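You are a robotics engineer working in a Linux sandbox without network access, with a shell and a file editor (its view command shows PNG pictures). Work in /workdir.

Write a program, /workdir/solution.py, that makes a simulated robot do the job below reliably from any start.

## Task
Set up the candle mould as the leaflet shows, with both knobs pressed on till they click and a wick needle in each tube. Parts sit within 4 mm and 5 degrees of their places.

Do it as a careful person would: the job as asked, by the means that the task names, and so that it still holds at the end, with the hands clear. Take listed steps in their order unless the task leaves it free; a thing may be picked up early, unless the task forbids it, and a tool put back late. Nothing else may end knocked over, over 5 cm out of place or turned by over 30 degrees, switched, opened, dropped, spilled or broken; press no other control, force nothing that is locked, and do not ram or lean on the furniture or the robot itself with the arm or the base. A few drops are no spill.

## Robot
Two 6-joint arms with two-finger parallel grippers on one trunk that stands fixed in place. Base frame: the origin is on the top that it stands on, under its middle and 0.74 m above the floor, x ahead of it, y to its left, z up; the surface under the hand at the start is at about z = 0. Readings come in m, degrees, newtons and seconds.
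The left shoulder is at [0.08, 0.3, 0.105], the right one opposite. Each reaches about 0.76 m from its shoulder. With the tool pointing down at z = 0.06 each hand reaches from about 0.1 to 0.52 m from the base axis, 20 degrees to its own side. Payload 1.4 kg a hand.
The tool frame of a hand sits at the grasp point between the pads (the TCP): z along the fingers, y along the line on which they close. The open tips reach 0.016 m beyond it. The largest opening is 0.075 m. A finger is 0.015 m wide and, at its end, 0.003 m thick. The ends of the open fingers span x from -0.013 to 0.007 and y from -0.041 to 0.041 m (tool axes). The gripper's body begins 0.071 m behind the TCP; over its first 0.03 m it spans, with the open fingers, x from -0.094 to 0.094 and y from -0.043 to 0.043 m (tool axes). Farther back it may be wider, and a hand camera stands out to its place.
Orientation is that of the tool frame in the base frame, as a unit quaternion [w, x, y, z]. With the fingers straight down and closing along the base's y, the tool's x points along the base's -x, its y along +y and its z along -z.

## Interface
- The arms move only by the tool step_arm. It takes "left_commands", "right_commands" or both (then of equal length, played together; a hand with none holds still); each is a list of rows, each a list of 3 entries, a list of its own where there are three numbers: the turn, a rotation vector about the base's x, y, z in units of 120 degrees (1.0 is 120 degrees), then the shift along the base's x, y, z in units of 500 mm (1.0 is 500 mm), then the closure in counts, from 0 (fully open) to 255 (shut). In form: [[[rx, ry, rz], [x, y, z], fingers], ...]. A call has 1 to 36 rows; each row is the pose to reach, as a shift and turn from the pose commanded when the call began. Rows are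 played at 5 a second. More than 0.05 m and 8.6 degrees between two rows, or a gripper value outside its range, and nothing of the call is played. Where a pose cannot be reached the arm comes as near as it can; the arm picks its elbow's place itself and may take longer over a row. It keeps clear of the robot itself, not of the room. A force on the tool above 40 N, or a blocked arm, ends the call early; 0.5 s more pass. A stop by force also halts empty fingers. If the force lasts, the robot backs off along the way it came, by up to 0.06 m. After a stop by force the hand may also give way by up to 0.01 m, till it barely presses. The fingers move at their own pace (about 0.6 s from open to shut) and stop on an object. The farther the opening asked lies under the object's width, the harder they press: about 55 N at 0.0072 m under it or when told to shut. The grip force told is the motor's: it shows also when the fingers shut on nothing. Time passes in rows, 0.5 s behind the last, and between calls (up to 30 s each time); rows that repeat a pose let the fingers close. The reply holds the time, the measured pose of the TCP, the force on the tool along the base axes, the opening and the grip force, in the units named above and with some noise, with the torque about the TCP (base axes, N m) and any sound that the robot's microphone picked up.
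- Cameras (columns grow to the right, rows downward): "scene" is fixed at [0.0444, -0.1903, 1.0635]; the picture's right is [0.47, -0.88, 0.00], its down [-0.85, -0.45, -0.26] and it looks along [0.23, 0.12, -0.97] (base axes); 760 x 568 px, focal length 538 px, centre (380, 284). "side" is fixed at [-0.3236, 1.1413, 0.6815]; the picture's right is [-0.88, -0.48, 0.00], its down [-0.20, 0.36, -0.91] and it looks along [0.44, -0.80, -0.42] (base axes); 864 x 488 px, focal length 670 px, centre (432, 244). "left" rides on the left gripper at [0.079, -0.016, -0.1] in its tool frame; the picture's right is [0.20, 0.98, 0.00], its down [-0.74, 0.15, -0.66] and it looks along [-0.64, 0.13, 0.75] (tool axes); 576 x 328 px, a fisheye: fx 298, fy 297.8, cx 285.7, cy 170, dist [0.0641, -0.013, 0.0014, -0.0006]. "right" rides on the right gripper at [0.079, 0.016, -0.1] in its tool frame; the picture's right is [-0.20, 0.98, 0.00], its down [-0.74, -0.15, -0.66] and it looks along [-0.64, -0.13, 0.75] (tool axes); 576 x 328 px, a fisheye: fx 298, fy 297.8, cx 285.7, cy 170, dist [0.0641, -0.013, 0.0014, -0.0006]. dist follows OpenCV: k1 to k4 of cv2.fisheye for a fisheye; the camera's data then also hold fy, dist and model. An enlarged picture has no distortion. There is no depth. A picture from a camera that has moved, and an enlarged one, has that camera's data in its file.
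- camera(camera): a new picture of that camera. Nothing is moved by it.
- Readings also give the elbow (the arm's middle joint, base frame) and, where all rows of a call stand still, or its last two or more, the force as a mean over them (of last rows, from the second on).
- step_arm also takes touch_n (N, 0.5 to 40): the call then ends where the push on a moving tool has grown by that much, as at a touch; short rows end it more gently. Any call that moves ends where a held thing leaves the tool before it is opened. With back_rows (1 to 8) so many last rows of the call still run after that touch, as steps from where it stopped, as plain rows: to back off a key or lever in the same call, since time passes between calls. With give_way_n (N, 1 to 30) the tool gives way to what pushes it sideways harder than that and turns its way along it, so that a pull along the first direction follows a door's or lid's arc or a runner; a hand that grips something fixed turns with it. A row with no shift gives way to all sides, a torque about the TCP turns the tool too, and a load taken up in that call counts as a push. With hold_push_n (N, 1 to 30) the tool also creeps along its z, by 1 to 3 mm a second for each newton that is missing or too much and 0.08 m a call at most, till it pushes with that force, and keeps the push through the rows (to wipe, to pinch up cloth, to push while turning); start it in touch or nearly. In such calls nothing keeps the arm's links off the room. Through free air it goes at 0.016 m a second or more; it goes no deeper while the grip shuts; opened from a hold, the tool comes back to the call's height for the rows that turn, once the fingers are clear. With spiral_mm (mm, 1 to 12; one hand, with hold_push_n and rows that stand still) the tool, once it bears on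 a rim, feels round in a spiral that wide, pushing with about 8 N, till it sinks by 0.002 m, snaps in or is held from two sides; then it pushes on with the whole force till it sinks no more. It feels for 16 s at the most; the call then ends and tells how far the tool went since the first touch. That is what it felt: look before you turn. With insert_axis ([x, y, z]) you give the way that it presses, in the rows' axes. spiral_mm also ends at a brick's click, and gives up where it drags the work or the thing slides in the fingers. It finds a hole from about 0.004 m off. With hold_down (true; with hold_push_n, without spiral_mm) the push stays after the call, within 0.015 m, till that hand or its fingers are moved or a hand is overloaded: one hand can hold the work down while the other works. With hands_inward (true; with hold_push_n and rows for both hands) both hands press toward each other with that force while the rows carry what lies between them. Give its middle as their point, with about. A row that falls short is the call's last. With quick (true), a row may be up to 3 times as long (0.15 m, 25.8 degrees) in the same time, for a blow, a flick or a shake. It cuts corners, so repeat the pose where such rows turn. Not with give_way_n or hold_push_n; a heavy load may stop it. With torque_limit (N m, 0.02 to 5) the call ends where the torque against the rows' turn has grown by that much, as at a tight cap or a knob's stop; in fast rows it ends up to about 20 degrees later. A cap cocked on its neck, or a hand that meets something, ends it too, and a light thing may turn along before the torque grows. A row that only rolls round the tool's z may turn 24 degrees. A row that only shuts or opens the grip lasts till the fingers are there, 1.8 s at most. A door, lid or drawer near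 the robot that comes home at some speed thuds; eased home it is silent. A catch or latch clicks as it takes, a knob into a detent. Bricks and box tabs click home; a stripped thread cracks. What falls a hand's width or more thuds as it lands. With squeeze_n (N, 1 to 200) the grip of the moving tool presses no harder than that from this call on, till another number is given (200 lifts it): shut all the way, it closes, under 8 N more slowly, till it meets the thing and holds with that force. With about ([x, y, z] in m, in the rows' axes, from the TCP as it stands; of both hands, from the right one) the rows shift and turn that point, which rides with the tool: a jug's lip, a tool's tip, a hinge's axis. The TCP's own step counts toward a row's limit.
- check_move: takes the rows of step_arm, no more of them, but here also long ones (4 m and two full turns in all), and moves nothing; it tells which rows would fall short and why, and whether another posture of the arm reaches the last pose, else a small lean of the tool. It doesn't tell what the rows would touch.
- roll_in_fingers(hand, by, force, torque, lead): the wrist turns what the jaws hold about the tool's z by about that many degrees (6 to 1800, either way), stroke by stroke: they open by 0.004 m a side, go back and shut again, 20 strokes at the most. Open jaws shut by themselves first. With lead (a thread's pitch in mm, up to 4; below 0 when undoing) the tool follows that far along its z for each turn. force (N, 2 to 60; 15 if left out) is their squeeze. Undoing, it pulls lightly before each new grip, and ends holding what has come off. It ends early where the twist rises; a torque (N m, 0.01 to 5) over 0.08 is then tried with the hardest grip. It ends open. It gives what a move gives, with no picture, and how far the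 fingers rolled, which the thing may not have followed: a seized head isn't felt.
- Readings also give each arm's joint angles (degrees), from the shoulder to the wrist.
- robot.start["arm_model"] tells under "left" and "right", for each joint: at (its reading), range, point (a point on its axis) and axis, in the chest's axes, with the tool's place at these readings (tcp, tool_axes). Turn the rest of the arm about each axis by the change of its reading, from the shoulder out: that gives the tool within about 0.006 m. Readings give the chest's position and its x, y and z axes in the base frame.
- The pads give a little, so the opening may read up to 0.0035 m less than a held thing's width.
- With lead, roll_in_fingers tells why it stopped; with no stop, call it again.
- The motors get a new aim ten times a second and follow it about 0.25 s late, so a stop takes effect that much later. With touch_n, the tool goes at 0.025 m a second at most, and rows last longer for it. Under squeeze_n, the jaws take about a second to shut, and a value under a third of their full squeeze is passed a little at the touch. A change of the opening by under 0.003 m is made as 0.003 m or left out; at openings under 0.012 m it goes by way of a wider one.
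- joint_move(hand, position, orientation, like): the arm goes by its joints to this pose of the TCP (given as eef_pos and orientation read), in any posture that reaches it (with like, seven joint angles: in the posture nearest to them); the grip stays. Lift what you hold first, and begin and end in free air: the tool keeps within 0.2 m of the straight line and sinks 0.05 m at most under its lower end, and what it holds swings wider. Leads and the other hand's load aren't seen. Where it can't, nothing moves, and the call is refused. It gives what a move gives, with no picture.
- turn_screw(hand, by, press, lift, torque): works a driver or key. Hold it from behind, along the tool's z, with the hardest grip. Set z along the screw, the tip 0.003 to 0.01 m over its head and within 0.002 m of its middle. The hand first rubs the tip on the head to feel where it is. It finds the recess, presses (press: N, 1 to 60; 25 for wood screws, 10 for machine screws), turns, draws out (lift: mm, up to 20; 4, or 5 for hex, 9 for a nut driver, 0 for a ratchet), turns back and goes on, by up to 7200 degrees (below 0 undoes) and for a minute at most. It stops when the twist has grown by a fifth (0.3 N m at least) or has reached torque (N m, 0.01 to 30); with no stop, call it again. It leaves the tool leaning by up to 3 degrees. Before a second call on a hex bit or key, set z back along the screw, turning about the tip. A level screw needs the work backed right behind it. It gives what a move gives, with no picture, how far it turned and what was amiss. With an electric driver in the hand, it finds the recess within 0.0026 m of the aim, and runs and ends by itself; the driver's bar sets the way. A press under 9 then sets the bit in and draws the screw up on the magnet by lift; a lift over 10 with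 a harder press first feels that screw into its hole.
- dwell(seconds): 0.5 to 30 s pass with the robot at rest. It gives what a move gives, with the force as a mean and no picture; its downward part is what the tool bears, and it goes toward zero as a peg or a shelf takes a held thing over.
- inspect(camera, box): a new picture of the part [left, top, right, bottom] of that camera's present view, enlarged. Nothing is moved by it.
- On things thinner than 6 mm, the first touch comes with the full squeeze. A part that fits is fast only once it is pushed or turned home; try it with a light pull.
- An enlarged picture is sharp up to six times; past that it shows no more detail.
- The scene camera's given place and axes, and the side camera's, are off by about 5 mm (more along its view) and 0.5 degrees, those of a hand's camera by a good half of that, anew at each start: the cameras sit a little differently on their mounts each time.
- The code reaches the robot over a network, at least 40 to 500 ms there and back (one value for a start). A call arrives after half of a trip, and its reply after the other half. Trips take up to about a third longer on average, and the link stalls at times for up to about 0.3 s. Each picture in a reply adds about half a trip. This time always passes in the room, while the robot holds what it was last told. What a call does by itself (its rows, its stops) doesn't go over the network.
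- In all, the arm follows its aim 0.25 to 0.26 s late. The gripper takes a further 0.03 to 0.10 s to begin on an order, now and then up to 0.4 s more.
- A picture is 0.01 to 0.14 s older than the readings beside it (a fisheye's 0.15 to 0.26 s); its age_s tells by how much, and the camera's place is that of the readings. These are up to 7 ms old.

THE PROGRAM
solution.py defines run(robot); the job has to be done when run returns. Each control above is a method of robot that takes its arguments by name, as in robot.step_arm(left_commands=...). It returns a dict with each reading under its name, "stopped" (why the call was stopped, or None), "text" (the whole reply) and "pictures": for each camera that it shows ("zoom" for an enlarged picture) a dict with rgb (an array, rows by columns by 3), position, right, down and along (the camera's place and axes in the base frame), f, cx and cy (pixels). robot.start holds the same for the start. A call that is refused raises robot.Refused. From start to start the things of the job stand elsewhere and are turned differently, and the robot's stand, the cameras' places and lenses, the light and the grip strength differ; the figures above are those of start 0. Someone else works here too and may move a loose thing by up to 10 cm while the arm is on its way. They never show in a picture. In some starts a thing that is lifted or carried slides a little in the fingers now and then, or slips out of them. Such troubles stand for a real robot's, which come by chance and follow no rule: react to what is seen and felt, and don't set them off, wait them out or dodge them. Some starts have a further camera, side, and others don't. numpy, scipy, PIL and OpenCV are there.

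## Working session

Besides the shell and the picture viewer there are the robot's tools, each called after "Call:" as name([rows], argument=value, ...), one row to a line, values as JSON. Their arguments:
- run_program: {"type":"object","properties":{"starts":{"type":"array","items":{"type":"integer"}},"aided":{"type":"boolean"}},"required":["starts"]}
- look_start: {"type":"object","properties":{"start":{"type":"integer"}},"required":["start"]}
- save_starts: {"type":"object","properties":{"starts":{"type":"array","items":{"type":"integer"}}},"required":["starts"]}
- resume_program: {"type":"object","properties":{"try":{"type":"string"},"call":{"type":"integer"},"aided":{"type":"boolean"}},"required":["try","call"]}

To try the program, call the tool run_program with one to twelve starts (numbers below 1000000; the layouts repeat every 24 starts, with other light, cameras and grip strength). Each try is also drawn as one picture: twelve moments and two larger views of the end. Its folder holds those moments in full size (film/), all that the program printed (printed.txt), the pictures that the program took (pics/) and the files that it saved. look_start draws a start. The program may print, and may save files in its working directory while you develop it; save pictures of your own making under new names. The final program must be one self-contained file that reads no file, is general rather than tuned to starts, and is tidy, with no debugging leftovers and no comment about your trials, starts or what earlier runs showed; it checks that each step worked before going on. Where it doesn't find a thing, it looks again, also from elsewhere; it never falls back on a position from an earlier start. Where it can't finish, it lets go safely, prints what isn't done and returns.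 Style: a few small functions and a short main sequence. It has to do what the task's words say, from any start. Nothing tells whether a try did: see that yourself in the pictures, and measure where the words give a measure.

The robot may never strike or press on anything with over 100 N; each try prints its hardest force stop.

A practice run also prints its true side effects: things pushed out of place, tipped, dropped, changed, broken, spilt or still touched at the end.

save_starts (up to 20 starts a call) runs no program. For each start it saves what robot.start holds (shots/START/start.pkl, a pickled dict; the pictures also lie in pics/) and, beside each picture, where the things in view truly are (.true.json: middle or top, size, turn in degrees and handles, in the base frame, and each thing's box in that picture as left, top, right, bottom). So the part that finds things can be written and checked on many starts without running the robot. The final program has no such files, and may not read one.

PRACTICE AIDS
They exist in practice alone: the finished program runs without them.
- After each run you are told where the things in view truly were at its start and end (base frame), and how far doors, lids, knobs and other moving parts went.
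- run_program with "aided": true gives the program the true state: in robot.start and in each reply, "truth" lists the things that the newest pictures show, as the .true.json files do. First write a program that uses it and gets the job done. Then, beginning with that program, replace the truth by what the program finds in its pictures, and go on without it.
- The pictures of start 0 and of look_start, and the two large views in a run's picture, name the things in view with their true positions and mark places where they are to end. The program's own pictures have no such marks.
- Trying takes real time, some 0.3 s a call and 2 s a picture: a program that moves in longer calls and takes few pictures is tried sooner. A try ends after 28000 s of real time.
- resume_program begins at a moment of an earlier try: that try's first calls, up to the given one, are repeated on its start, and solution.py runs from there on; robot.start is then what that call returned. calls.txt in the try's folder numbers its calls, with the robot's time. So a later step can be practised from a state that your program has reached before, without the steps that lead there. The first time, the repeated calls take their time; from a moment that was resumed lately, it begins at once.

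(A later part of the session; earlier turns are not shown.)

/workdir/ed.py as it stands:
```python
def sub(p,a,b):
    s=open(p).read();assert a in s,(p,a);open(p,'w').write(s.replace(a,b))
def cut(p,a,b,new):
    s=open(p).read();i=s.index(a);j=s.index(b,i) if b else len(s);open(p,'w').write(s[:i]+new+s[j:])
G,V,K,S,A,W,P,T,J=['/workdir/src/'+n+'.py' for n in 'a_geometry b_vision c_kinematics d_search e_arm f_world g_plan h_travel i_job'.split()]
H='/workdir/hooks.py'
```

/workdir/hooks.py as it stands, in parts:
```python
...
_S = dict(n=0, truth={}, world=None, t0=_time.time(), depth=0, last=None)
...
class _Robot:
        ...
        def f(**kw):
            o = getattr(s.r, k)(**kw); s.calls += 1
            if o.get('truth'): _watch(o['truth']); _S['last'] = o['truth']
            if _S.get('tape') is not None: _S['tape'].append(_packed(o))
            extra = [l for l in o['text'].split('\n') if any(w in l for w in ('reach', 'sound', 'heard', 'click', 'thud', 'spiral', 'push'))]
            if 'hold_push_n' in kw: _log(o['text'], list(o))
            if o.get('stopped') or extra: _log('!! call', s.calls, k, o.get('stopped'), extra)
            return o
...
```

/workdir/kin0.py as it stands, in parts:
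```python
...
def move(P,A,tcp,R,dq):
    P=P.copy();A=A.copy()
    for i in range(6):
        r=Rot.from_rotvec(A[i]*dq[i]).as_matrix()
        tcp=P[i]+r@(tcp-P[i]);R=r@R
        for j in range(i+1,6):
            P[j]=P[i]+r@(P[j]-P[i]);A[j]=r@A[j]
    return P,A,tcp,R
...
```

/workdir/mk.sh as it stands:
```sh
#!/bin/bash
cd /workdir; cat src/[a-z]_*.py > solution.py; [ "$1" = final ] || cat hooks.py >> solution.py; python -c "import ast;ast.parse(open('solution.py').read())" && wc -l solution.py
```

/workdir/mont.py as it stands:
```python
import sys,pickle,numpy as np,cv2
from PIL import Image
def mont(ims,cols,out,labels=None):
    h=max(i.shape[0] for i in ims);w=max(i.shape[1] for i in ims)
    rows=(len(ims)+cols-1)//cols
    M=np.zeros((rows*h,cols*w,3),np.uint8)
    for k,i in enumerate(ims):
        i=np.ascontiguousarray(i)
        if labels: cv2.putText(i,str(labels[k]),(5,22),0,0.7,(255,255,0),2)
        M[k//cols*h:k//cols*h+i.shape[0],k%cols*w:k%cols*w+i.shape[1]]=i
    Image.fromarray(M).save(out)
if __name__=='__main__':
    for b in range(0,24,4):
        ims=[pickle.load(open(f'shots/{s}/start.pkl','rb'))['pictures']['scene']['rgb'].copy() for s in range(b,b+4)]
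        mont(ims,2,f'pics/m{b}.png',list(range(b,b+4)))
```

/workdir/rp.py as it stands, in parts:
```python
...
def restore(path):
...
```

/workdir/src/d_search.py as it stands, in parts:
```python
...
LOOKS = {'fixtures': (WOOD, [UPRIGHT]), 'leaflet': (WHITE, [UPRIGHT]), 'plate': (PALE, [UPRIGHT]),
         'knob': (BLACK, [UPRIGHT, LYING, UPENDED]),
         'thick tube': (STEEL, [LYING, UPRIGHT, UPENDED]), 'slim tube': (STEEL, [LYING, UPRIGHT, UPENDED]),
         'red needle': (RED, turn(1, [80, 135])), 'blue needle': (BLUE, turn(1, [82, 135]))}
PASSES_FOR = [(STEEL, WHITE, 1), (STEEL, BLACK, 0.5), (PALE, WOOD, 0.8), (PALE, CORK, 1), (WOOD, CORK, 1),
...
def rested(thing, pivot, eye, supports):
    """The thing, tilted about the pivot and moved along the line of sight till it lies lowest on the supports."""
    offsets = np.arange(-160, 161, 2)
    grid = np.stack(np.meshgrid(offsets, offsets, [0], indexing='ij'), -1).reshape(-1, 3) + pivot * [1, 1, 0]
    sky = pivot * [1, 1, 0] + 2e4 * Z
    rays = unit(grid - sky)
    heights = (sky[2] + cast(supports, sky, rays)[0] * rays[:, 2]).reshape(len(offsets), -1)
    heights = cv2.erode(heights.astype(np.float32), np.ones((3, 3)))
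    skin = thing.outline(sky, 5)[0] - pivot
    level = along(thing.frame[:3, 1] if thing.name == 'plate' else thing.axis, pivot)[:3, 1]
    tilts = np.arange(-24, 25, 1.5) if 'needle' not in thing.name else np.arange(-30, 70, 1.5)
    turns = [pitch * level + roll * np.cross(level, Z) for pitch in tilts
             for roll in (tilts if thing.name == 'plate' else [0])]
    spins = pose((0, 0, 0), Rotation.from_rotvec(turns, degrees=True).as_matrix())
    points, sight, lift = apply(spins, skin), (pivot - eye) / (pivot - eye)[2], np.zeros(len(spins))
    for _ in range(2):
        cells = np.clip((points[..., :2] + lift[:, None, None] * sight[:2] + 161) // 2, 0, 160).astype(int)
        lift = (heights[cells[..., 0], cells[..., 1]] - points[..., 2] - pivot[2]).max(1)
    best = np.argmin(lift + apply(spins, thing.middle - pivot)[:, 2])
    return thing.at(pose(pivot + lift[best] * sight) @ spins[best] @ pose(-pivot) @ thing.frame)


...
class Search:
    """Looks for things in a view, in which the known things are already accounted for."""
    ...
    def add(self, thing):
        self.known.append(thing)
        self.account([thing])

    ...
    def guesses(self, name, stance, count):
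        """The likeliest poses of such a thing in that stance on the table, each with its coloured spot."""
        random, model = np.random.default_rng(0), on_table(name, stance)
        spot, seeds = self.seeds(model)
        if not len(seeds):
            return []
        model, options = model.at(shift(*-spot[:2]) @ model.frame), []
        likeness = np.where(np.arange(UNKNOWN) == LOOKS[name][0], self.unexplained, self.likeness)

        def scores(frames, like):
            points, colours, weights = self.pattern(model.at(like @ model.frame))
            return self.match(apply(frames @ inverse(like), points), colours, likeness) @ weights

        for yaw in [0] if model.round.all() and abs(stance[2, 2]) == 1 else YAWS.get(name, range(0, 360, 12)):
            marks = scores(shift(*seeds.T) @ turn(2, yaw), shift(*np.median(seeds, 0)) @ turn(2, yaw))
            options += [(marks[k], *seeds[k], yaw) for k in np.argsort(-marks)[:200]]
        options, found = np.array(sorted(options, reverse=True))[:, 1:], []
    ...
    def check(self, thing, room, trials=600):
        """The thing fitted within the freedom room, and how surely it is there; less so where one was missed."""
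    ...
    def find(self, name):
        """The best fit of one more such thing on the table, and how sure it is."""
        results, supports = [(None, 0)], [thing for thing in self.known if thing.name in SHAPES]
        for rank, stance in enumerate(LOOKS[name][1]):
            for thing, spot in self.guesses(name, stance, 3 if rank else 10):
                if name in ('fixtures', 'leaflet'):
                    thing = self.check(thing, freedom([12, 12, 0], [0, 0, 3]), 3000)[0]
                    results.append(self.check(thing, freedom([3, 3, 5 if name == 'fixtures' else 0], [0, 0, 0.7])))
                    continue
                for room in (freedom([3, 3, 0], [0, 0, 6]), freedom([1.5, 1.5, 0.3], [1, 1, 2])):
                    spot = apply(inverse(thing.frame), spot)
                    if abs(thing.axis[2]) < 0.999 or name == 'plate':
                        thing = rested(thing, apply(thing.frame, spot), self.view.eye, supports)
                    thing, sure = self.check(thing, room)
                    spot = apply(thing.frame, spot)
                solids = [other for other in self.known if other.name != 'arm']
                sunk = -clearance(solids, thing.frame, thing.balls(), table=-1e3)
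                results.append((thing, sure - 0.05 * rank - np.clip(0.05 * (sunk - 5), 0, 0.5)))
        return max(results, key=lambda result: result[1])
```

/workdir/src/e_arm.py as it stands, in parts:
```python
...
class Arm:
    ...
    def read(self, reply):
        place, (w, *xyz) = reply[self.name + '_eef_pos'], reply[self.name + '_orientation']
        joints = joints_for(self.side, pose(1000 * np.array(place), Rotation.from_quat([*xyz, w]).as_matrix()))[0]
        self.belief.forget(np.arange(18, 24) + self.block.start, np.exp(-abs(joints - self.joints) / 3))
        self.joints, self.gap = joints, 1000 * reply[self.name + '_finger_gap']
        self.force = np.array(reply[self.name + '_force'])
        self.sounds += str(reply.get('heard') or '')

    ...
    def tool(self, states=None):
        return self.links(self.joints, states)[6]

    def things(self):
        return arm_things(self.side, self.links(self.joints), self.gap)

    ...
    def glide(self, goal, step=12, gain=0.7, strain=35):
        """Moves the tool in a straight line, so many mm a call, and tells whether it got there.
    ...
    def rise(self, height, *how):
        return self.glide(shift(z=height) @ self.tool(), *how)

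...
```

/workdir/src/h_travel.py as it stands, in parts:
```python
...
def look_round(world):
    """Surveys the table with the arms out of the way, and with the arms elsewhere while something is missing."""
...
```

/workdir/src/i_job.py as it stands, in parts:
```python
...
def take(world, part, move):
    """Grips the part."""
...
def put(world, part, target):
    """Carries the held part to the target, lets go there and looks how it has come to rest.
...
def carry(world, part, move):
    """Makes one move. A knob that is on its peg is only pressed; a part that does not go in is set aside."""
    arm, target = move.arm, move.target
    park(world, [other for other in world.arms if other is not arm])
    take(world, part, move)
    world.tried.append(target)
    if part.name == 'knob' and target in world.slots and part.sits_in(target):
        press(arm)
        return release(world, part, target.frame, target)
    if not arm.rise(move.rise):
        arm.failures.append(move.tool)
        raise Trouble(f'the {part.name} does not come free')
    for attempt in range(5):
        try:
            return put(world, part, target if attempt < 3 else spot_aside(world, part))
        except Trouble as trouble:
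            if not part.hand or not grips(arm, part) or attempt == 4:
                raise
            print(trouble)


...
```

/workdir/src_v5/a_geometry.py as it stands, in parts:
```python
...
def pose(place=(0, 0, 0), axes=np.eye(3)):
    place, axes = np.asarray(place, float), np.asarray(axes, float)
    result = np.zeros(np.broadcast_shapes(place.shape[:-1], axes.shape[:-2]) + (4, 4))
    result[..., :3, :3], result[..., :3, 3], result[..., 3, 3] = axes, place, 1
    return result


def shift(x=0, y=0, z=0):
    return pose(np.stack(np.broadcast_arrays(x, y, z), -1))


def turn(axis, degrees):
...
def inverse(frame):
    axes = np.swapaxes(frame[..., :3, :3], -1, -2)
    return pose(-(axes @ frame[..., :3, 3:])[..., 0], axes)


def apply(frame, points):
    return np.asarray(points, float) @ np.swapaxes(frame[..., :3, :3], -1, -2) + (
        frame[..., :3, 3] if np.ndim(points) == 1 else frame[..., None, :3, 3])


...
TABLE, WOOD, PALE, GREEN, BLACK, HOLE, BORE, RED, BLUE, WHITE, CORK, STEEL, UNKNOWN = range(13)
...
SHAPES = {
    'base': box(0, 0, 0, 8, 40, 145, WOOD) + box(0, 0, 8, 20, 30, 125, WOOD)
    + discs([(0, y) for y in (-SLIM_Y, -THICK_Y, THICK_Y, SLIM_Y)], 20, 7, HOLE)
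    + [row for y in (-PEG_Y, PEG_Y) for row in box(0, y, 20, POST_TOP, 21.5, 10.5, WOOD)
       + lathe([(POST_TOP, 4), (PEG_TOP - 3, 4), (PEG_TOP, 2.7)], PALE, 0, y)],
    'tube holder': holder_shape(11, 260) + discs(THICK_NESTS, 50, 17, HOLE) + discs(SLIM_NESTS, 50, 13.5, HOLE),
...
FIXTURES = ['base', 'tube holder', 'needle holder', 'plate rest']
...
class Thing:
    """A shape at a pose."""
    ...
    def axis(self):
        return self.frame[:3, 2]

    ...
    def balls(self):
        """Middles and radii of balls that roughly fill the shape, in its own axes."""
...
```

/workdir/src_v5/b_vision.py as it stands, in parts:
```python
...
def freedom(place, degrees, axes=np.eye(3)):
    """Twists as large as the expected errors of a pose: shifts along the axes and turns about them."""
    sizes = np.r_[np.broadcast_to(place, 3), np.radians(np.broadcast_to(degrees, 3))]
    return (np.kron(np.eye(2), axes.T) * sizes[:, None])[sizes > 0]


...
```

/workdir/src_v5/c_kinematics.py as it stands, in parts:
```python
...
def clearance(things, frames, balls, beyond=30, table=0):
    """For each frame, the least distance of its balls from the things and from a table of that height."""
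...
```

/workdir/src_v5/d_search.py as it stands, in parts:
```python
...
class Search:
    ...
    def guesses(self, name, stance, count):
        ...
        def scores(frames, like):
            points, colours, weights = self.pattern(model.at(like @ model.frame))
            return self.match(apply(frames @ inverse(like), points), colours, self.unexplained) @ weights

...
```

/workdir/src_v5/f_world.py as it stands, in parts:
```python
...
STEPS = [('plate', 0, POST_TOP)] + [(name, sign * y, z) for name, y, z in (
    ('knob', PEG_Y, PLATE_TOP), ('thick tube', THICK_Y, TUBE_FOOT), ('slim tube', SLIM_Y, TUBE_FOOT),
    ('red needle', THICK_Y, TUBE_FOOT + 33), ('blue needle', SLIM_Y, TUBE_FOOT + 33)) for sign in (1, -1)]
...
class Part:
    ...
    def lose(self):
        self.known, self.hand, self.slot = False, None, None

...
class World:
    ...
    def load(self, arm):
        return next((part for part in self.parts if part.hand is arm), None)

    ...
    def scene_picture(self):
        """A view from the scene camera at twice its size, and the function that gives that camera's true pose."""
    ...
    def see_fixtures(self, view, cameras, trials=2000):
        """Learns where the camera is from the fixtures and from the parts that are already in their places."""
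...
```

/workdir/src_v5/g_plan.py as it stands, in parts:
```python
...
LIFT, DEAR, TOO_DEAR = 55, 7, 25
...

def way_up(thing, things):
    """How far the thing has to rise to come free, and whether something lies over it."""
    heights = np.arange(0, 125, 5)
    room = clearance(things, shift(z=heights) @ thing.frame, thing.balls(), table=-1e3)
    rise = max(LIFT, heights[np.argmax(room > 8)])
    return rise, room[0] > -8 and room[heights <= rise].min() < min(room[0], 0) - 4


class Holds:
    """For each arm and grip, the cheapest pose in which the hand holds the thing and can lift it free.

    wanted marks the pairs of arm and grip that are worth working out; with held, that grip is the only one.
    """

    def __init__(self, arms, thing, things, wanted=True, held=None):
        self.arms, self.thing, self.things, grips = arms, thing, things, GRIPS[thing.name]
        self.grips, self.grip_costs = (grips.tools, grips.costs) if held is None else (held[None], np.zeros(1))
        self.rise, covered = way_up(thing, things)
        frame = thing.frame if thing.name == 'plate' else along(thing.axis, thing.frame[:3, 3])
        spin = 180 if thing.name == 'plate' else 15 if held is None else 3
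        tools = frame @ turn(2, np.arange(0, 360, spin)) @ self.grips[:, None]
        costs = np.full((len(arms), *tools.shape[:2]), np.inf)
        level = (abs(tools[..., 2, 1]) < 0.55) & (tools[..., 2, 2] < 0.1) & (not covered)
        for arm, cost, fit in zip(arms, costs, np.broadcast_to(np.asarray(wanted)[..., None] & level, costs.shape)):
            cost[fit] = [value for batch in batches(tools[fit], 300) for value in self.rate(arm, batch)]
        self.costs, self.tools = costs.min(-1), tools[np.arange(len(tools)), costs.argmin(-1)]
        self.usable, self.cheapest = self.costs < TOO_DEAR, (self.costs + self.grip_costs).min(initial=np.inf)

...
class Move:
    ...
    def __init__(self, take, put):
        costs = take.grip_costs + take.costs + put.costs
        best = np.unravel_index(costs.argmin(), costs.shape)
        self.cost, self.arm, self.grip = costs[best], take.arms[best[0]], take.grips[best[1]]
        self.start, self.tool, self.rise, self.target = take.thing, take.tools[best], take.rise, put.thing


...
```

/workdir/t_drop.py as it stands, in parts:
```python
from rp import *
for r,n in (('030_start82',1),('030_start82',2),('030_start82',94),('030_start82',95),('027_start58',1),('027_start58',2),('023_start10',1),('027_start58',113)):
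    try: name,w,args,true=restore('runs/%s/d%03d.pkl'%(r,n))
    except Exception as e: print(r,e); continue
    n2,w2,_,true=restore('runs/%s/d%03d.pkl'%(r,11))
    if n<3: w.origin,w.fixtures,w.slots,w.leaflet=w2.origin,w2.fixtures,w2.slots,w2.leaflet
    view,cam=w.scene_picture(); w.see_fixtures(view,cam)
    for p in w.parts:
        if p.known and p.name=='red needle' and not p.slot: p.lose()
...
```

```bash
cd /workdir && export OMP_NUM_THREADS=1 OPENBLAS_NUM_THREADS=1; python - <<'E'
from ed import *
sub(S,"""        likeness = np.where(np.arange(UNKNOWN) == LOOKS[name][0], self.unexplained, self.likeness)
""","")
sub(S,"colours, likeness) @ weights","colours, self.unexplained) @ weights")
E
cp src/d_search.py /tmp/d_keep.py; python t_drop.py | grep -v " 113 "; echo; python - <<'E'
from ed import *
sub(S,"colours, self.unexplained) @ weights","colours, self.likeness) @ weights")
E
python t_drop.py | grep -v " 113 "; cp /tmp/d_keep.py src/d_search.py
```

```text
030_start82 1 [80] (array([158., -33.,  11.]), array([ 0.05, -0.98,  0.17])) 0.30 1.8s
030_start82 1 [80, 125] (array([158., -33.,  11.]), array([ 0.05, -0.98,  0.17])) 0.30 2.5s
030_start82 1 [80, 135] (array([158., -33.,  11.]), array([ 0.05, -0.98,  0.17])) 0.30 2.7s
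030_start82 2 [80] (array([ 177., -111.,   21.]), array([-0.04,  0.95,  0.32])) 0.31 1.9s
030_start82 2 [80, 125] (array([ 177., -111.,   21.]), array([-0.04,  0.95,  0.32])) 0.31 2.9s
030_start82 2 [80, 135] (array([203., -83.,  44.]), array([-0.66,  0.07, -0.75])) 0.70 2.8s
030_start82 94 [80] (array([186., -60.,  26.]), array([-0.71, -0.52,  0.47])) 0.32 2.0s
030_start82 94 [80, 125] (array([186., -60.,  26.]), array([-0.71, -0.52,  0.47])) 0.32 2.8s
030_start82 94 [80, 135] (array([186., -60.,  26.]), array([-0.71, -0.52,  0.47])) 0.32 2.8s
030_start82 95 [80] (array([ 152., -106.,   11.]), array([0.54, 0.83, 0.17])) 0.04 1.8s
030_start82 95 [80, 125] (array([ 152., -106.,   11.]), array([0.54, 0.83, 0.17])) 0.04 2.6s
030_start82 95 [80, 135] (array([202., -83.,  43.]), array([-0.76,  0.08, -0.65])) 0.68 2.9s
027_start58 1 [80] (array([202., -83.,  43.]), array([-0.7 ,  0.03, -0.72])) 0.69 2.5s
027_start58 1 [80, 125] (array([202., -83.,  43.]), array([-0.7 ,  0.03, -0.72])) 0.69 3.2s
027_start58 1 [80, 135] (array([202., -83.,  43.]), array([-0.7 ,  0.03, -0.72])) 0.69 3.3s
027_start58 2 [80] (array([202., -82.,  43.]), array([-0.69,  0.03, -0.72])) 0.71 2.6s
027_start58 2 [80, 125] (array([202., -82.,  43.]), array([-0.69,  0.03, -0.72])) 0.71 3.7s
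027_start58 2 [80, 135] (array([202., -82.,  43.]), array([-0.69,  0.03, -0.72])) 0.71 3.8s
023_start10 1 [80] (array([202., -82.,  43.]), array([-0.7 ,  0.04, -0.71])) 0.66 2.5s
023_start10 1 [80, 125] (array([202., -82.,  43.]), array([-0.7 ,  0.04, -0.71])) 0.66 3.5s
023_start10 1 [80, 135] (array([202., -82.,  43.]), array([-0.7 ,  0.04, -0.71])) 0.66 3.6s

030_start82 1 [80] (array([158., -33.,  11.]), array([ 0.06, -0.98,  0.17])) 0.32 2.0s
030_start82 1 [80, 125] (array([158., -33.,  11.]), array([ 0.06, -0.98,  0.17])) 0.32 2.9s
030_start82 1 [80, 135] (array([202., -83.,  44.]), array([-0.68,  0.05, -0.73])) 0.54 3.0s
030_start82 2 [80] (array([131., -78.,  11.]), array([ 0.95, -0.27,  0.17])) 0.08 1.8s
030_start82 2 [80, 125] (array([131., -78.,  11.]), array([ 0.95, -0.27,  0.17])) 0.08 2.5s
030_start82 2 [80, 135] (array([203., -84.,  44.]), array([-0.66,  0.12, -0.75])) 0.80 2.5s
030_start82 94 [80] (array([193., -47.,  26.]), array([-0.6 , -0.66,  0.45])) 0.35 1.5s
030_start82 94 [80, 125] (array([193., -47.,  26.]), array([-0.6 , -0.66,  0.45])) 0.35 2.4s
030_start82 94 [80, 135] (array([193., -47.,  26.]), array([-0.6 , -0.66,  0.45])) 0.35 2.3s
030_start82 95 [80] (array([ 150., -108.,   11.]), array([0.5 , 0.85, 0.17])) 0.03 2.0s
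030_start82 95 [80, 125] (array([ 150., -108.,   11.]), array([0.5 , 0.85, 0.17])) 0.03 2.8s
030_start82 95 [80, 135] (array([201., -82.,  43.]), array([-0.69,  0.05, -0.73])) 0.73 2.9s
027_start58 1 [80] (array([198., -96.,  42.]), array([-0.56,  0.44, -0.7 ])) 0.39 2.9s
027_start58 1 [80, 125] (array([202., -83.,  44.]), array([-0.68,  0.03, -0.73])) 0.65 3.4s
027_start58 1 [80, 135] (array([202., -83.,  44.]), array([-0.69,  0.03, -0.72])) 0.65 3.4s
027_start58 2 [80] (array([198., -98.,  41.]), array([-0.48,  0.56, -0.67])) 0.30 2.6s
027_start58 2 [80, 125] (array([202., -82.,  44.]), array([-0.68,  0.03, -0.74])) 0.69 3.4s
027_start58 2 [80, 135] (array([202., -82.,  44.]), array([-0.68,  0.03, -0.73])) 0.69 3.6s
023_start10 1 [80] (array([202., -82.,  43.]), array([-0.69,  0.04, -0.72])) 0.66 2.6s
023_start10 1 [80, 125] (array([202., -82.,  43.]), array([-0.69,  0.04, -0.72])) 0.66 3.5s
023_start10 1 [80, 135] (array([201., -82.,  44.]), array([-0.66,  0.03, -0.75])) 0.67 3.6s
```

```bash
cd /workdir && export OMP_NUM_THREADS=1 OPENBLAS_NUM_THREADS=1; cat > t_d2.py <<'E'
from rp import *
for r,n in (('030_start82',1),('030_start82',94)):
    name,w,args,true=restore('runs/%s/d%03d.pkl'%(r,n))
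    n2,w2,_,true=restore('runs/%s/d%03d.pkl'%(r,11))
    if n<3: w.origin,w.fixtures,w.slots,w.leaflet=w2.origin,w2.fixtures,w2.slots,w2.leaflet
    view,cam=w.scene_picture(); w.see_fixtures(view,cam)
    for p in w.parts:
        if p.known and p.name=='red needle' and not p.slot: p.lose()
    other=Thing('red needle',w.origin@shift(-251,-54,11)@turn(2,115)@turn(0,80)@shift(z=-54))
    s=Search(view,w.things()+[other],w.misses); supports=[t for t in s.known if t.name in SHAPES]
    for thing,spot in s.guesses('red needle',turn(1,135),10):
        a=thing; b=rested(thing,spot,view.eye,supports); c,sure=s.check(b,freedom([3,3,0],[0,0,6])); d,s2=s.check(a,freedom([3,3,0],[6,6,6]))
        print(n,*[(apply(inverse(w.origin),t.middle).round(),t.axis) for t in (a,b,c)],'%.2f'%sure,'| free %.2f'%s2,d.axis)
E
python t_d2.py
```

```text
1 (array([-190.,  -46.,   42.]), array([-0.68,  0.2 , -0.71])) (array([-182.,  -42.,   50.]), array([-0.93,  0.27, -0.26])) (array([-175.,  -44.,   50.]), array([-0.93,  0.25, -0.26])) 0.02 | free 0.02 [-0.59  0.35 -0.73]
1 (array([-220.,  -64.,   42.]), array([ 0.21,  0.67, -0.71])) (array([-226.,  -68.,   51.]), array([ 0.29,  0.92, -0.26])) (array([-228.,  -69.,   51.]), array([ 0.03,  0.97, -0.26])) 0.08 | free 0.10 [ 0.09  0.63 -0.77]
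1 (array([-195.,  -63.,   42.]), array([-0.36,  0.61, -0.71])) (array([-191.,  -68.,   40.]), array([-0.5 ,  0.83, -0.26])) (array([-186.,  -68.,   40.]), array([-0.56,  0.79, -0.26])) 0.02 | free 0.02 [-0.13  0.53 -0.84]
1 (array([200., -83.,  42.]), array([-0.7 ,  0.09, -0.71])) (array([202., -83.,  42.]), array([-0.77,  0.1 , -0.63])) (array([204., -83.,  42.]), array([-0.77,  0.09, -0.63])) 0.59 | free 0.62 [-0.65  0.07 -0.75]
1 (array([150., -48.,  42.]), array([ 0.33, -0.63, -0.71])) (array([145., -38.,  25.]), array([ 0.45, -0.85, -0.26])) (array([153., -31.,  25.]), array([ 0.21, -0.94, -0.26])) 0.28 | free 0.17 [ 0.38 -0.71 -0.6 ]
1 (array([-241.,  -48.,   42.]), array([ 0.66,  0.26, -0.71])) (array([-254.,  -45.,   50.]), array([ 0.9 ,  0.36, -0.26])) (array([-252.,  -41.,   50.]), array([ 0.92,  0.3 , -0.26])) 0.51 | free 0.00 [ 0.71  0.06 -0.7 ]
1 (array([ 155., -110.,   42.]), array([ 0.29,  0.64, -0.71])) (array([ 150., -120.,   25.]), array([ 0.4 ,  0.88, -0.26])) (array([ 149., -118.,   25.]), array([ 0.38,  0.89, -0.26])) 0.18 | free 0.15 [ 0.27  0.64 -0.72]
1 (array([-218.,   -8.,   42.]), array([ 0.07, -0.7 , -0.71])) (array([-222.,    9.,   44.]), array([ 0.09, -0.96, -0.26])) (array([-222.,    9.,   44.]), array([ 0.09, -0.96, -0.26])) 0.00 | free 0.00 [ 0.07 -0.7  -0.71]
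1 (array([-189.,  -29.,   42.]), array([-0.61, -0.36, -0.71])) (array([-182.,  -17.,   49.]), array([-0.82, -0.49, -0.28])) (array([-181.,  -16.,   49.]), array([-0.84, -0.46, -0.28])) 0.02 | free 0.04 [-0.36 -0.5  -0.79]
1 (array([138., -94.,  42.]), array([ 0.64,  0.3 , -0.71])) (array([127., -99.,  25.]), array([ 0.87,  0.41, -0.26])) (array([125., -98.,  25.]), array([ 0.84,  0.48, -0.26])) 0.07 | free 0.14 [ 0.8   0.32 -0.51]
94 (array([200., -80.,  42.]), array([-0.71,  0.01, -0.71])) (array([205., -76.,  41.]), array([-0.94,  0.01, -0.33])) (array([205., -82.,  41.]), array([-0.94,  0.01, -0.33])) 0.44 | free 0.65 [-0.72  0.02 -0.7 ]
94 (array([ 184., -110.,   42.]), array([-0.32,  0.63, -0.71])) (array([ 186., -118.,   32.]), array([-0.42,  0.83, -0.36])) (array([ 184., -113.,   32.]), array([-0.42,  0.83, -0.36])) 0.30 | free 0.39 [-0.21  0.76 -0.62]
94 (array([ 155., -110.,   42.]), array([ 0.31,  0.64, -0.71])) (array([ 149., -119.,   25.]), array([ 0.42,  0.87, -0.26])) (array([ 149., -117.,   25.]), array([ 0.38,  0.89, -0.26])) 0.19 | free 0.17 [ 0.27  0.63 -0.73]
94 (array([187., -54.,  42.]), array([-0.38, -0.6 , -0.71])) (array([192., -44.,  25.]), array([-0.52, -0.82, -0.26])) (array([193., -43.,  25.]), array([-0.19, -0.95, -0.26])) 0.29 | free 0.30 [-0.43 -0.63 -0.65]
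94 (array([139., -95.,  42.]), array([ 0.64,  0.3 , -0.71])) (array([128., -99.,  25.]), array([ 0.88,  0.4 , -0.26])) (array([126., -94.,  25.]), array([ 0.93,  0.28, -0.26])) 0.10 | free 0.10 [ 0.66  0.12 -0.74]
```

```bash
cd /workdir && for f in runs/0[23]*/log.txt; do grep -H -B3 -A8 "^ *!! .*left the tool" $f | grep "> put\|> take\|!!\|new place" | sed 's/runs.//; s/.log.txt.//; s/  */ /g; s/step_arm stopped in//; s/: the held thing.*//' | cut -c1-130; done
```

```text
020_start0 !! call 255  row 5 (left hand)
020_start0 ** new place thick mould tube [407. 130. 16.] tilt 90 nearest old 3
023_start0 > put knob[-96. 97. 69.] to[ 0. 108. 102.] call 109 t240
023_start0 !! call 112  row 6 (left hand)
023_start0 ** new place black knob [163. 168. 13.] tilt 90 nearest old 73
023_start0 ** new place black knob [158. 167. 13.] tilt 90 nearest old 5
023_start3 > put thick tube[127. 101. 68.] to[ 0. 24. 69.] call 226 t321
023_start3 !! call 229  row 6 (left hand)
023_start3 !! call 591  row 1 (right hand)
023_start9 !! call 309  row 1 (left hand)
024_start17 > put red needle[ 102. -398. 65.] to[ 0. -24. 97.] call 551 t605
024_start17 !! call 554  row 7 (right hand)
025_start29 !! call 61  row 1 (right hand)
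025_start45 > put thick tube[-136. -412. 73.] to[ 0. -24. 69.] call 349 t462
025_start45 !! call 352  row 11 (right hand)
025_start45 ** new place red wick needle [ 382. -185. 11.] tilt 80 nearest old 4
026_start38 > put thick tube[-58. 436. 69.] to[-0. 24. 69.] call 222 t371
026_start38 !! call 225  row 8 (left hand)
026_start38 ** new place thick mould tube [237. 619. 16.] tilt 90 nearest old 7
026_start38 !! call 417  row 1 (left hand)
027_start58 > put red needle[-252. -54. 65.] to[ 0. 24. 97.] call 608 t520
027_start58 !! call 611  row 13 (left hand)
027_start58 ** new place red wick needle [ 33. 124. 11.] tilt 80 nearest old 20
027_start58 > put red needle[-165. -226. 65.] to[ 0. 24. 97.] call 698 t583
027_start58 !! call 701  row 13 (right hand)
```

```bash
cd /workdir && export OMP_NUM_THREADS=1 OPENBLAS_NUM_THREADS=1; python - <<'E'
from ed import *
sub(S,"""'red needle': (RED, turn(1, [80, 135])), 'blue needle': (BLUE, turn(1, [82, 135]))}""","""'red needle': (RED, turn(1, [80, 115, 140])), 'blue needle': (BLUE, turn(1, [82, 115, 140]))}""")
sub(S,"""                for room in (freedom([3, 3, 0], [0, 0, 6]), freedom([1.5, 1.5, 0.3], [1, 1, 2])):
                    spot = apply(inverse(thing.frame), spot)
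                    if abs(thing.axis[2]) < 0.999 or name == 'plate':
""","""                lean = 6 if rank and 'needle' in name else 0
                for room in (freedom([3, 3, lean], [lean, lean, 6]), freedom([1.5, 1.5, 0.3], [1, 1, 2])):
                    spot = apply(inverse(thing.frame), spot)
                    if abs(stance[2, 2]) < 0.2 or name == 'plate':
""")
sub(S,"""        results, supports = [(None, 0)], [thing for thing in self.known if thing.name in SHAPES]
""","""        results, supports = [(None, 0)], [thing for thing in self.known if thing.name in SHAPES]
""")
sub(S,"""tilts = np.arange(-24, 25, 1.5) if 'needle' not in thing.name else np.arange(-30, 70, 1.5)""","""tilts = np.arange(-30, 31, 1.5)""")
cut(P,"def way_up(","class Holds:",'''def way_out(thing, things):
    """The shift that lifts the thing free: straight up or else aslant; none where something lies on it."""
    steps = np.arange(0, 125, 5)
    for way in [Z, *apply(turn(2, np.arange(0, 360, 30)), X + 0.8 * Z)]:
        room = clearance(things, pose(np.outer(steps, way)) @ thing.frame, thing.balls(), table=-1e3)
        far = max(LIFT, steps[np.argmax(room > 8)])
        if room[0] < -8 or room[steps <= far].min() > min(room[0], 0) - 4:
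            return far * way
    return np.zeros(3)


''')
sub(P,"""        self.rise, covered = way_up(thing, things)
""","""        self.way_out = way_out(thing, things)
        self.rise = self.way_out[2]
""")
sub(P,"& (not covered)","& (self.rise > 0)")
sub(P,"self.start, self.tool, self.rise, self.target = take.thing, take.tools[best], take.rise, put.thing","self.start, self.tool, self.way_out, self.target = take.thing, take.tools[best], take.way_out, put.thing")
sub(J,"if not arm.rise(move.rise):","if not arm.glide(pose(move.way_out) @ arm.tool()):")
E
cat > t_drop.py <<'E'
from rp import *
for r,n in (('030_start82',1),('030_start82',2),('030_start82',94),('030_start82',95),('027_start58',1),('027_start58',2),('023_start10',1),('027_start58',113),('027_start58',114)):
    name,w,args,true=restore('runs/%s/d%03d.pkl'%(r,n))
    n2,w2,_,true=restore('runs/%s/d%03d.pkl'%(r,11))
    if n<3: w.origin,w.fixtures,w.slots,w.leaflet=w2.origin,w2.fixtures,w2.slots,w2.leaflet
    view,cam=w.scene_picture(); w.see_fixtures(view,cam)
    for p in w.parts:
        if p.known and p.name=='red needle' and not p.slot: p.lose()
    s=Search(view,w.things(),w.misses)
    for k in range(2 if n<3 else 1):
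        t0=time.time();f,sure=s.find('red needle'); print(r,n,f and (apply(inverse(w.origin),f.middle).round(),f.axis),'%.2f'%sure,'%.1fs'%(time.time()-t0)); s.add(f)
E
python t_drop.py; grep -n "survey" runs/027_start58/log.txt | sed -n 5,8p
```

```text
030_start82 1 (array([-251.,  -52.,   11.]), array([0.88, 0.43, 0.17])) 0.52 3.8s
030_start82 1 (array([196., -81.,  44.]), array([-0.63,  0.02, -0.77])) 0.51 3.8s
030_start82 2 (array([199., -81.,  47.]), array([-0.61,  0.01, -0.79])) 0.66 3.3s
030_start82 2 None 0.00 0.0s
416:  > survey  call 624 t535
478:  > survey  call 706 t589
480:  > survey  call 712 t595
566:  > survey  call 857 t723Traceback (most recent call last):
  File "/workdir/t_drop.py", line 11, in <module>
    t0=time.time();f,sure=s.find('red needle'); print(r,n,f and (apply(inverse(w.origin),f.middle).round(),f.axis),'%.2f'%sure,'%.1fs'%(time.time()-t0)); s.add(f)
                                                                                                                                                          ~~~~~^^^
  File "/workdir/src/d_search.py", line 99, in add
    self.account([thing])
    ~~~~~~~~~~~~^^^^^^^^^
  File "/workdir/src/d_search.py", line 84, in account
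    _, colour, _, which = cast(things, self.view.eye, self.view.rays(self.coarse.reshape(-1, 2)))
                          ~~~~^^^^^^^^^^^^^^^^^^^^^^^^^^^^^^^^^^^^^^^^^^^^^^^^^^^^^^^^^^^^^^^^^^^
  File "/workdir/src/a_geometry.py", line 287, in cast
    close = length(np.cross(rays, thing.middle - eye)) < length(thing.most - thing.least) / 2
                                  ^^^^^^^^^^^^
AttributeError: 'NoneType' object has no attribute 'middle'
```

```bash
cd /workdir && export OMP_NUM_THREADS=1 OPENBLAS_NUM_THREADS=1; sed -i 's/; s.add(f)/; f and s.add(f)/' t_drop.py; python t_drop.py; python - <<'E'
from rp import *
from mont import mont
name,w,args,true=restore('runs/030_start82/d001.pkl')
view,cam=w.scene_picture()
ims=[view.rgb]
name,w,args,true=restore('runs/030_start82/d002.pkl')
ims.append(w.scene_picture()[0].rgb)
mont([cv2.resize(i,None,fx=0.6,fy=0.6,interpolation=cv2.INTER_AREA) for i in ims],2,'pics/v.png',['1','2'])
E
```

```text
030_start82 1 (array([-251.,  -52.,   11.]), array([0.88, 0.43, 0.17])) 0.52 3.5s
030_start82 1 (array([196., -81.,  44.]), array([-0.63,  0.02, -0.77])) 0.51 3.8s
030_start82 2 (array([199., -81.,  47.]), array([-0.61,  0.01, -0.79])) 0.66 3.3s
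030_start82 2 None 0.00 0.0s
030_start82 94 (array([200., -81.,  49.]), array([-0.66,  0.03, -0.75])) 0.56 4.0s
030_start82 95 (array([199., -82.,  43.]), array([-0.65,  0.03, -0.76])) 0.64 3.5s
027_start58 1 (array([-251.,  -53.,   11.]), array([0.89, 0.42, 0.17])) 0.92 4.6s
027_start58 1 (array([202., -82.,  42.]), array([-0.71,  0.02, -0.7 ])) 0.70 4.2s
027_start58 2 (array([-251.,  -53.,   11.]), array([0.89, 0.42, 0.17])) 0.90 4.8s
027_start58 2 (array([202., -82.,  43.]), array([-0.69,  0.04, -0.72])) 0.71 4.4s
023_start10 1 (array([-252.,  -54.,   11.]), array([0.89, 0.42, 0.17])) 0.89 5.1s
023_start10 1 (array([202., -82.,  43.]), array([-0.7 ,  0.05, -0.71])) 0.68 3.9s
027_start58 113 (array([-39., -82.,  26.]), array([ 0.26,  0.87, -0.42])) 0.58 0.9s
027_start58 114 (array([-39., -82.,  27.]), array([ 0.26,  0.87, -0.41])) 0.58 1.1s
```

View /workdir/pics/v.png

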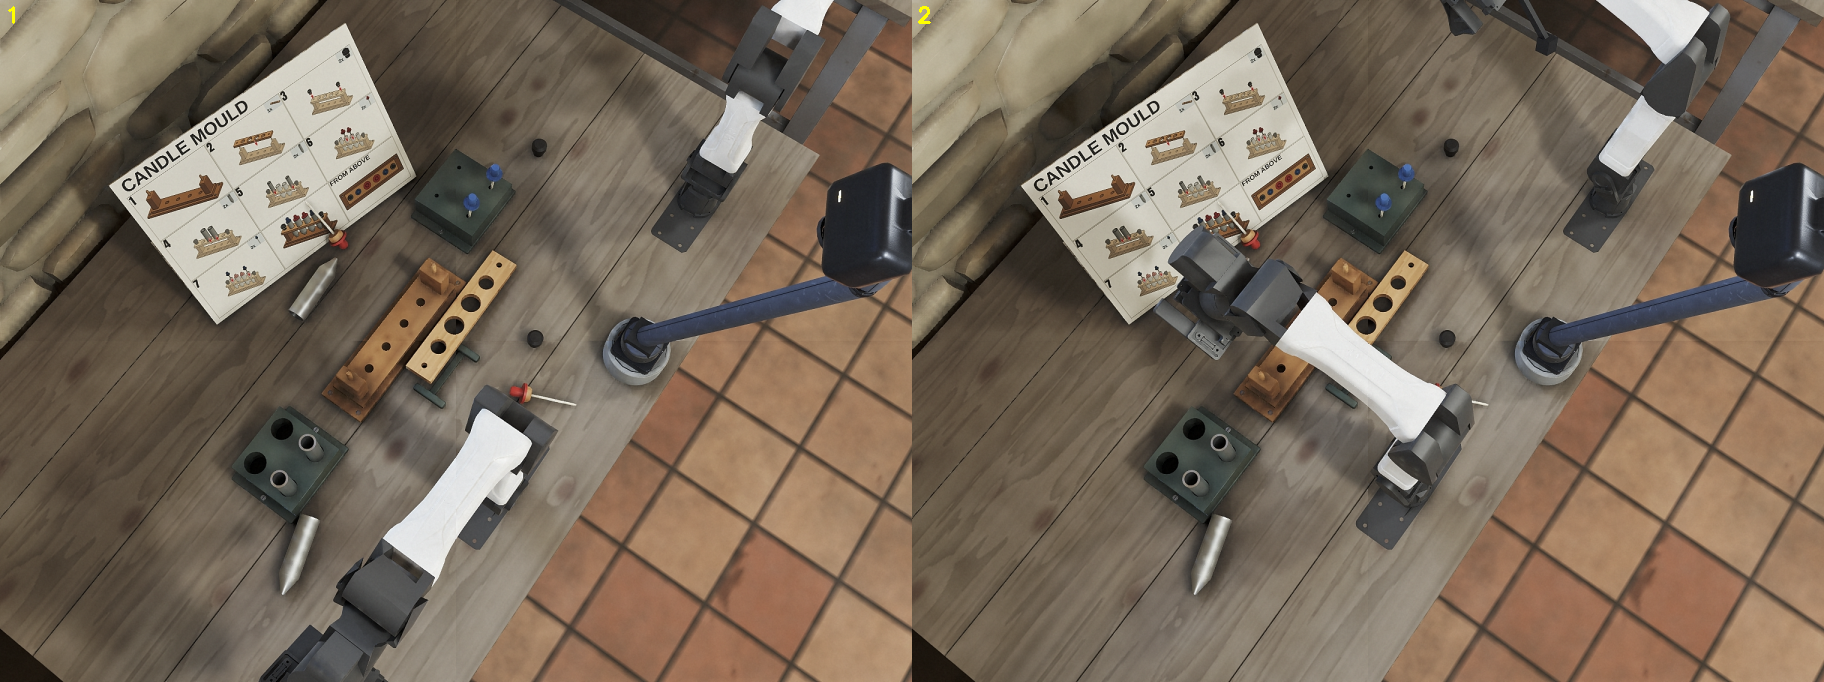

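```bash
cd /workdir && cat >> hooks.py <<'E'
if _os.path.exists('/workdir/resume.txt'):
    def prepare(w):
        import pickle
        S = pickle.load(open(open('/workdir/resume.txt').read().strip(), 'rb'))['state']; _S['world'] = w
        if S.get('shift') is not None: _S['shift'] = S['shift']
        w.belief.mean, w.belief.spread, w.origin = S['mean'], S['spread'], S['origin']
        w.fixtures = [Thing(k, w.origin) for k in FIXTURES]; w.slots = [Thing(k, w.origin @ shift(0, y, z)) for k, y, z in STEPS]
        w.leaflet = [Thing('leaflet', f) for f in S['leaflet']]; w.tried = [w.slots[k] for k in S['tried']]; w.misses = [Thing(*m) for m in S['misses']]
        for a, s in zip(w.arms, S['arms']): a.__dict__.update(s)
        for p, s in zip(w.parts, S['parts']):
            p.__dict__.update(s); p.slot = None if s['slot'] is None else w.slots[s['slot']]; p.hand = None if s['hand'] is None else w.arms[s['hand']]
        look_round(w)
E
echo /workdir/runs/027_start58/d113.pkl > resume.txt; ./mk.sh
```

```text
1932 solution.py
```

Call:
resume_program(try="027_start58", call=857, aided=true)

```text
start 58: the program ran to its end; ended at 1288 s after 0 calls; force stops 0; side effects: none; picture: runs/031_start58/film.png
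truly, at the start (base frame, m): rack plate middle [0.262, 0.109, 0.015], turned -89.0 degrees; slim mould tube middle [0.308, 0.492, 0.067], turned -90.0 degrees; blue wick needle middle [0.346, -0.03, 0.062], turned -90.0 degrees; slim mould tube middle [0.308, 0.428, 0.067], turned -90.0 degrees; blue wick needle middle [0.346, -0.094, 0.062], turned -90.0 degrees; thick mould tube middle [0.243, 0.563, 0.016], turned 18.0 degrees; red wick needle middle [0.079, 0.146, 0.011], turned 115.0 degrees; thick mould tube middle [0.486, 0.207, 0.016], turned -176.0 degrees; red wick needle middle [0.531, 0.118, 0.045], turned 53.0 degrees; black knob middle [0.143, 0.075, 0.015], turned -148.0 degrees; black knob middle [0.332, -0.218, 0.015], turned -33.0 degrees; candle mould leaflet middle [0.622, 0.124, 0.133], turned -104.0 degrees
truly, at the end (base frame, m): rack plate middle [0.33, 0.199, 0.081], turned -90.0 degrees; slim mould tube middle [0.33, 0.131, 0.069], turned -149.0 degrees; blue wick needle middle [0.346, -0.03, 0.062], turned -90.0 degrees; slim mould tube middle [0.33, 0.268, 0.069], turned -135.0 degrees; blue wick needle middle [0.346, -0.094, 0.062], turned -90.0 degrees; thick mould tube middle [0.33, 0.176, 0.069], turned 76.0 degrees; red wick needle middle [0.33, 0.224, 0.097], turned 24.0 degrees; thick mould tube middle [0.33, 0.224, 0.069], turned 48.0 degrees; red wick needle middle [0.296, 0.119, 0.051], turned 146.0 degrees; black knob middle [0.33, 0.308, 0.102], turned -29.0 degrees; black knob middle [0.33, 0.092, 0.102], turned -41.0 degrees
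= self.scene_picture()
                    ~~~~~~~~~~~~~~~~~~^^
  File "solution.py", line 1822, in g
    try: return f(w, *a)
                ~^^^^^^^
  File "solution.py", line 1099, in scene_picture
    rows, columns = (size // 2 for size in self.robot.start['pictures']['scene']['rgb'].shape[:2])
                                           ~~~~~~~~~~~~~~~~~~~~~~~~~~~~^^^^^^^^^
KeyError: 'scene'
```

```bash
cd /workdir && sed -i "s/^        import pickle\n        S = pickle//" hooks.py && python - <<'E'
from ed import *
sub(H,"        look_round(w)\n","        w.robot.start = w.robot.camera(camera='scene')\n        look_round(w)\n")
E
./mk.sh
```

```text
1933 solution.py
```

Call:
resume_program(try="027_start58", call=857, aided=true)

```text
start 58: the program ran to its end; ended at 1796 s after 378 calls; force stops 0; side effects: none; picture: runs/032_start58/film.png
truly, at the start (base frame, m): rack plate middle [0.262, 0.109, 0.015], turned -89.0 degrees; slim mould tube middle [0.308, 0.492, 0.067], turned -90.0 degrees; blue wick needle middle [0.346, -0.03, 0.062], turned -90.0 degrees; slim mould tube middle [0.308, 0.428, 0.067], turned -90.0 degrees; blue wick needle middle [0.346, -0.094, 0.062], turned -90.0 degrees; thick mould tube middle [0.243, 0.563, 0.016], turned 18.0 degrees; red wick needle middle [0.079, 0.146, 0.011], turned 115.0 degrees; thick mould tube middle [0.486, 0.207, 0.016], turned -176.0 degrees; red wick needle middle [0.531, 0.118, 0.045], turned 53.0 degrees; black knob middle [0.143, 0.075, 0.015], turned -148.0 degrees; black knob middle [0.332, -0.218, 0.015], turned -33.0 degrees; candle mould leaflet middle [0.622, 0.124, 0.133], turned -104.0 degrees
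truly, at the end (base frame, m): rack plate middle [0.33, 0.2, 0.081], turned -90.0 degrees; slim mould tube middle [0.33, 0.131, 0.069], turned -149.0 degrees; blue wick needle middle [0.33, 0.268, 0.097], turned 12.0 degrees; slim mould tube middle [0.33, 0.268, 0.069], turned -135.0 degrees; blue wick needle middle [0.329, 0.131, 0.097], turned -66.0 degrees; thick mould tube middle [0.33, 0.176, 0.069], turned 76.0 degrees; red wick needle middle [0.332, 0.224, 0.097], turned 24.0 degrees; thick mould tube middle [0.331, 0.224, 0.069], turned 47.0 degrees; red wick needle middle [0.329, 0.176, 0.097], turned 144.0 degrees; black knob middle [0.33, 0.308, 0.102], turned -29.0 degrees; black knob middle [0.33, 0.092, 0.102], turned -41.0 degrees
the red needle does not lie as planned
the left hand does not get to its place
the left hand does not get to its place
the red needle does not come free
The candle mould is set up.
```

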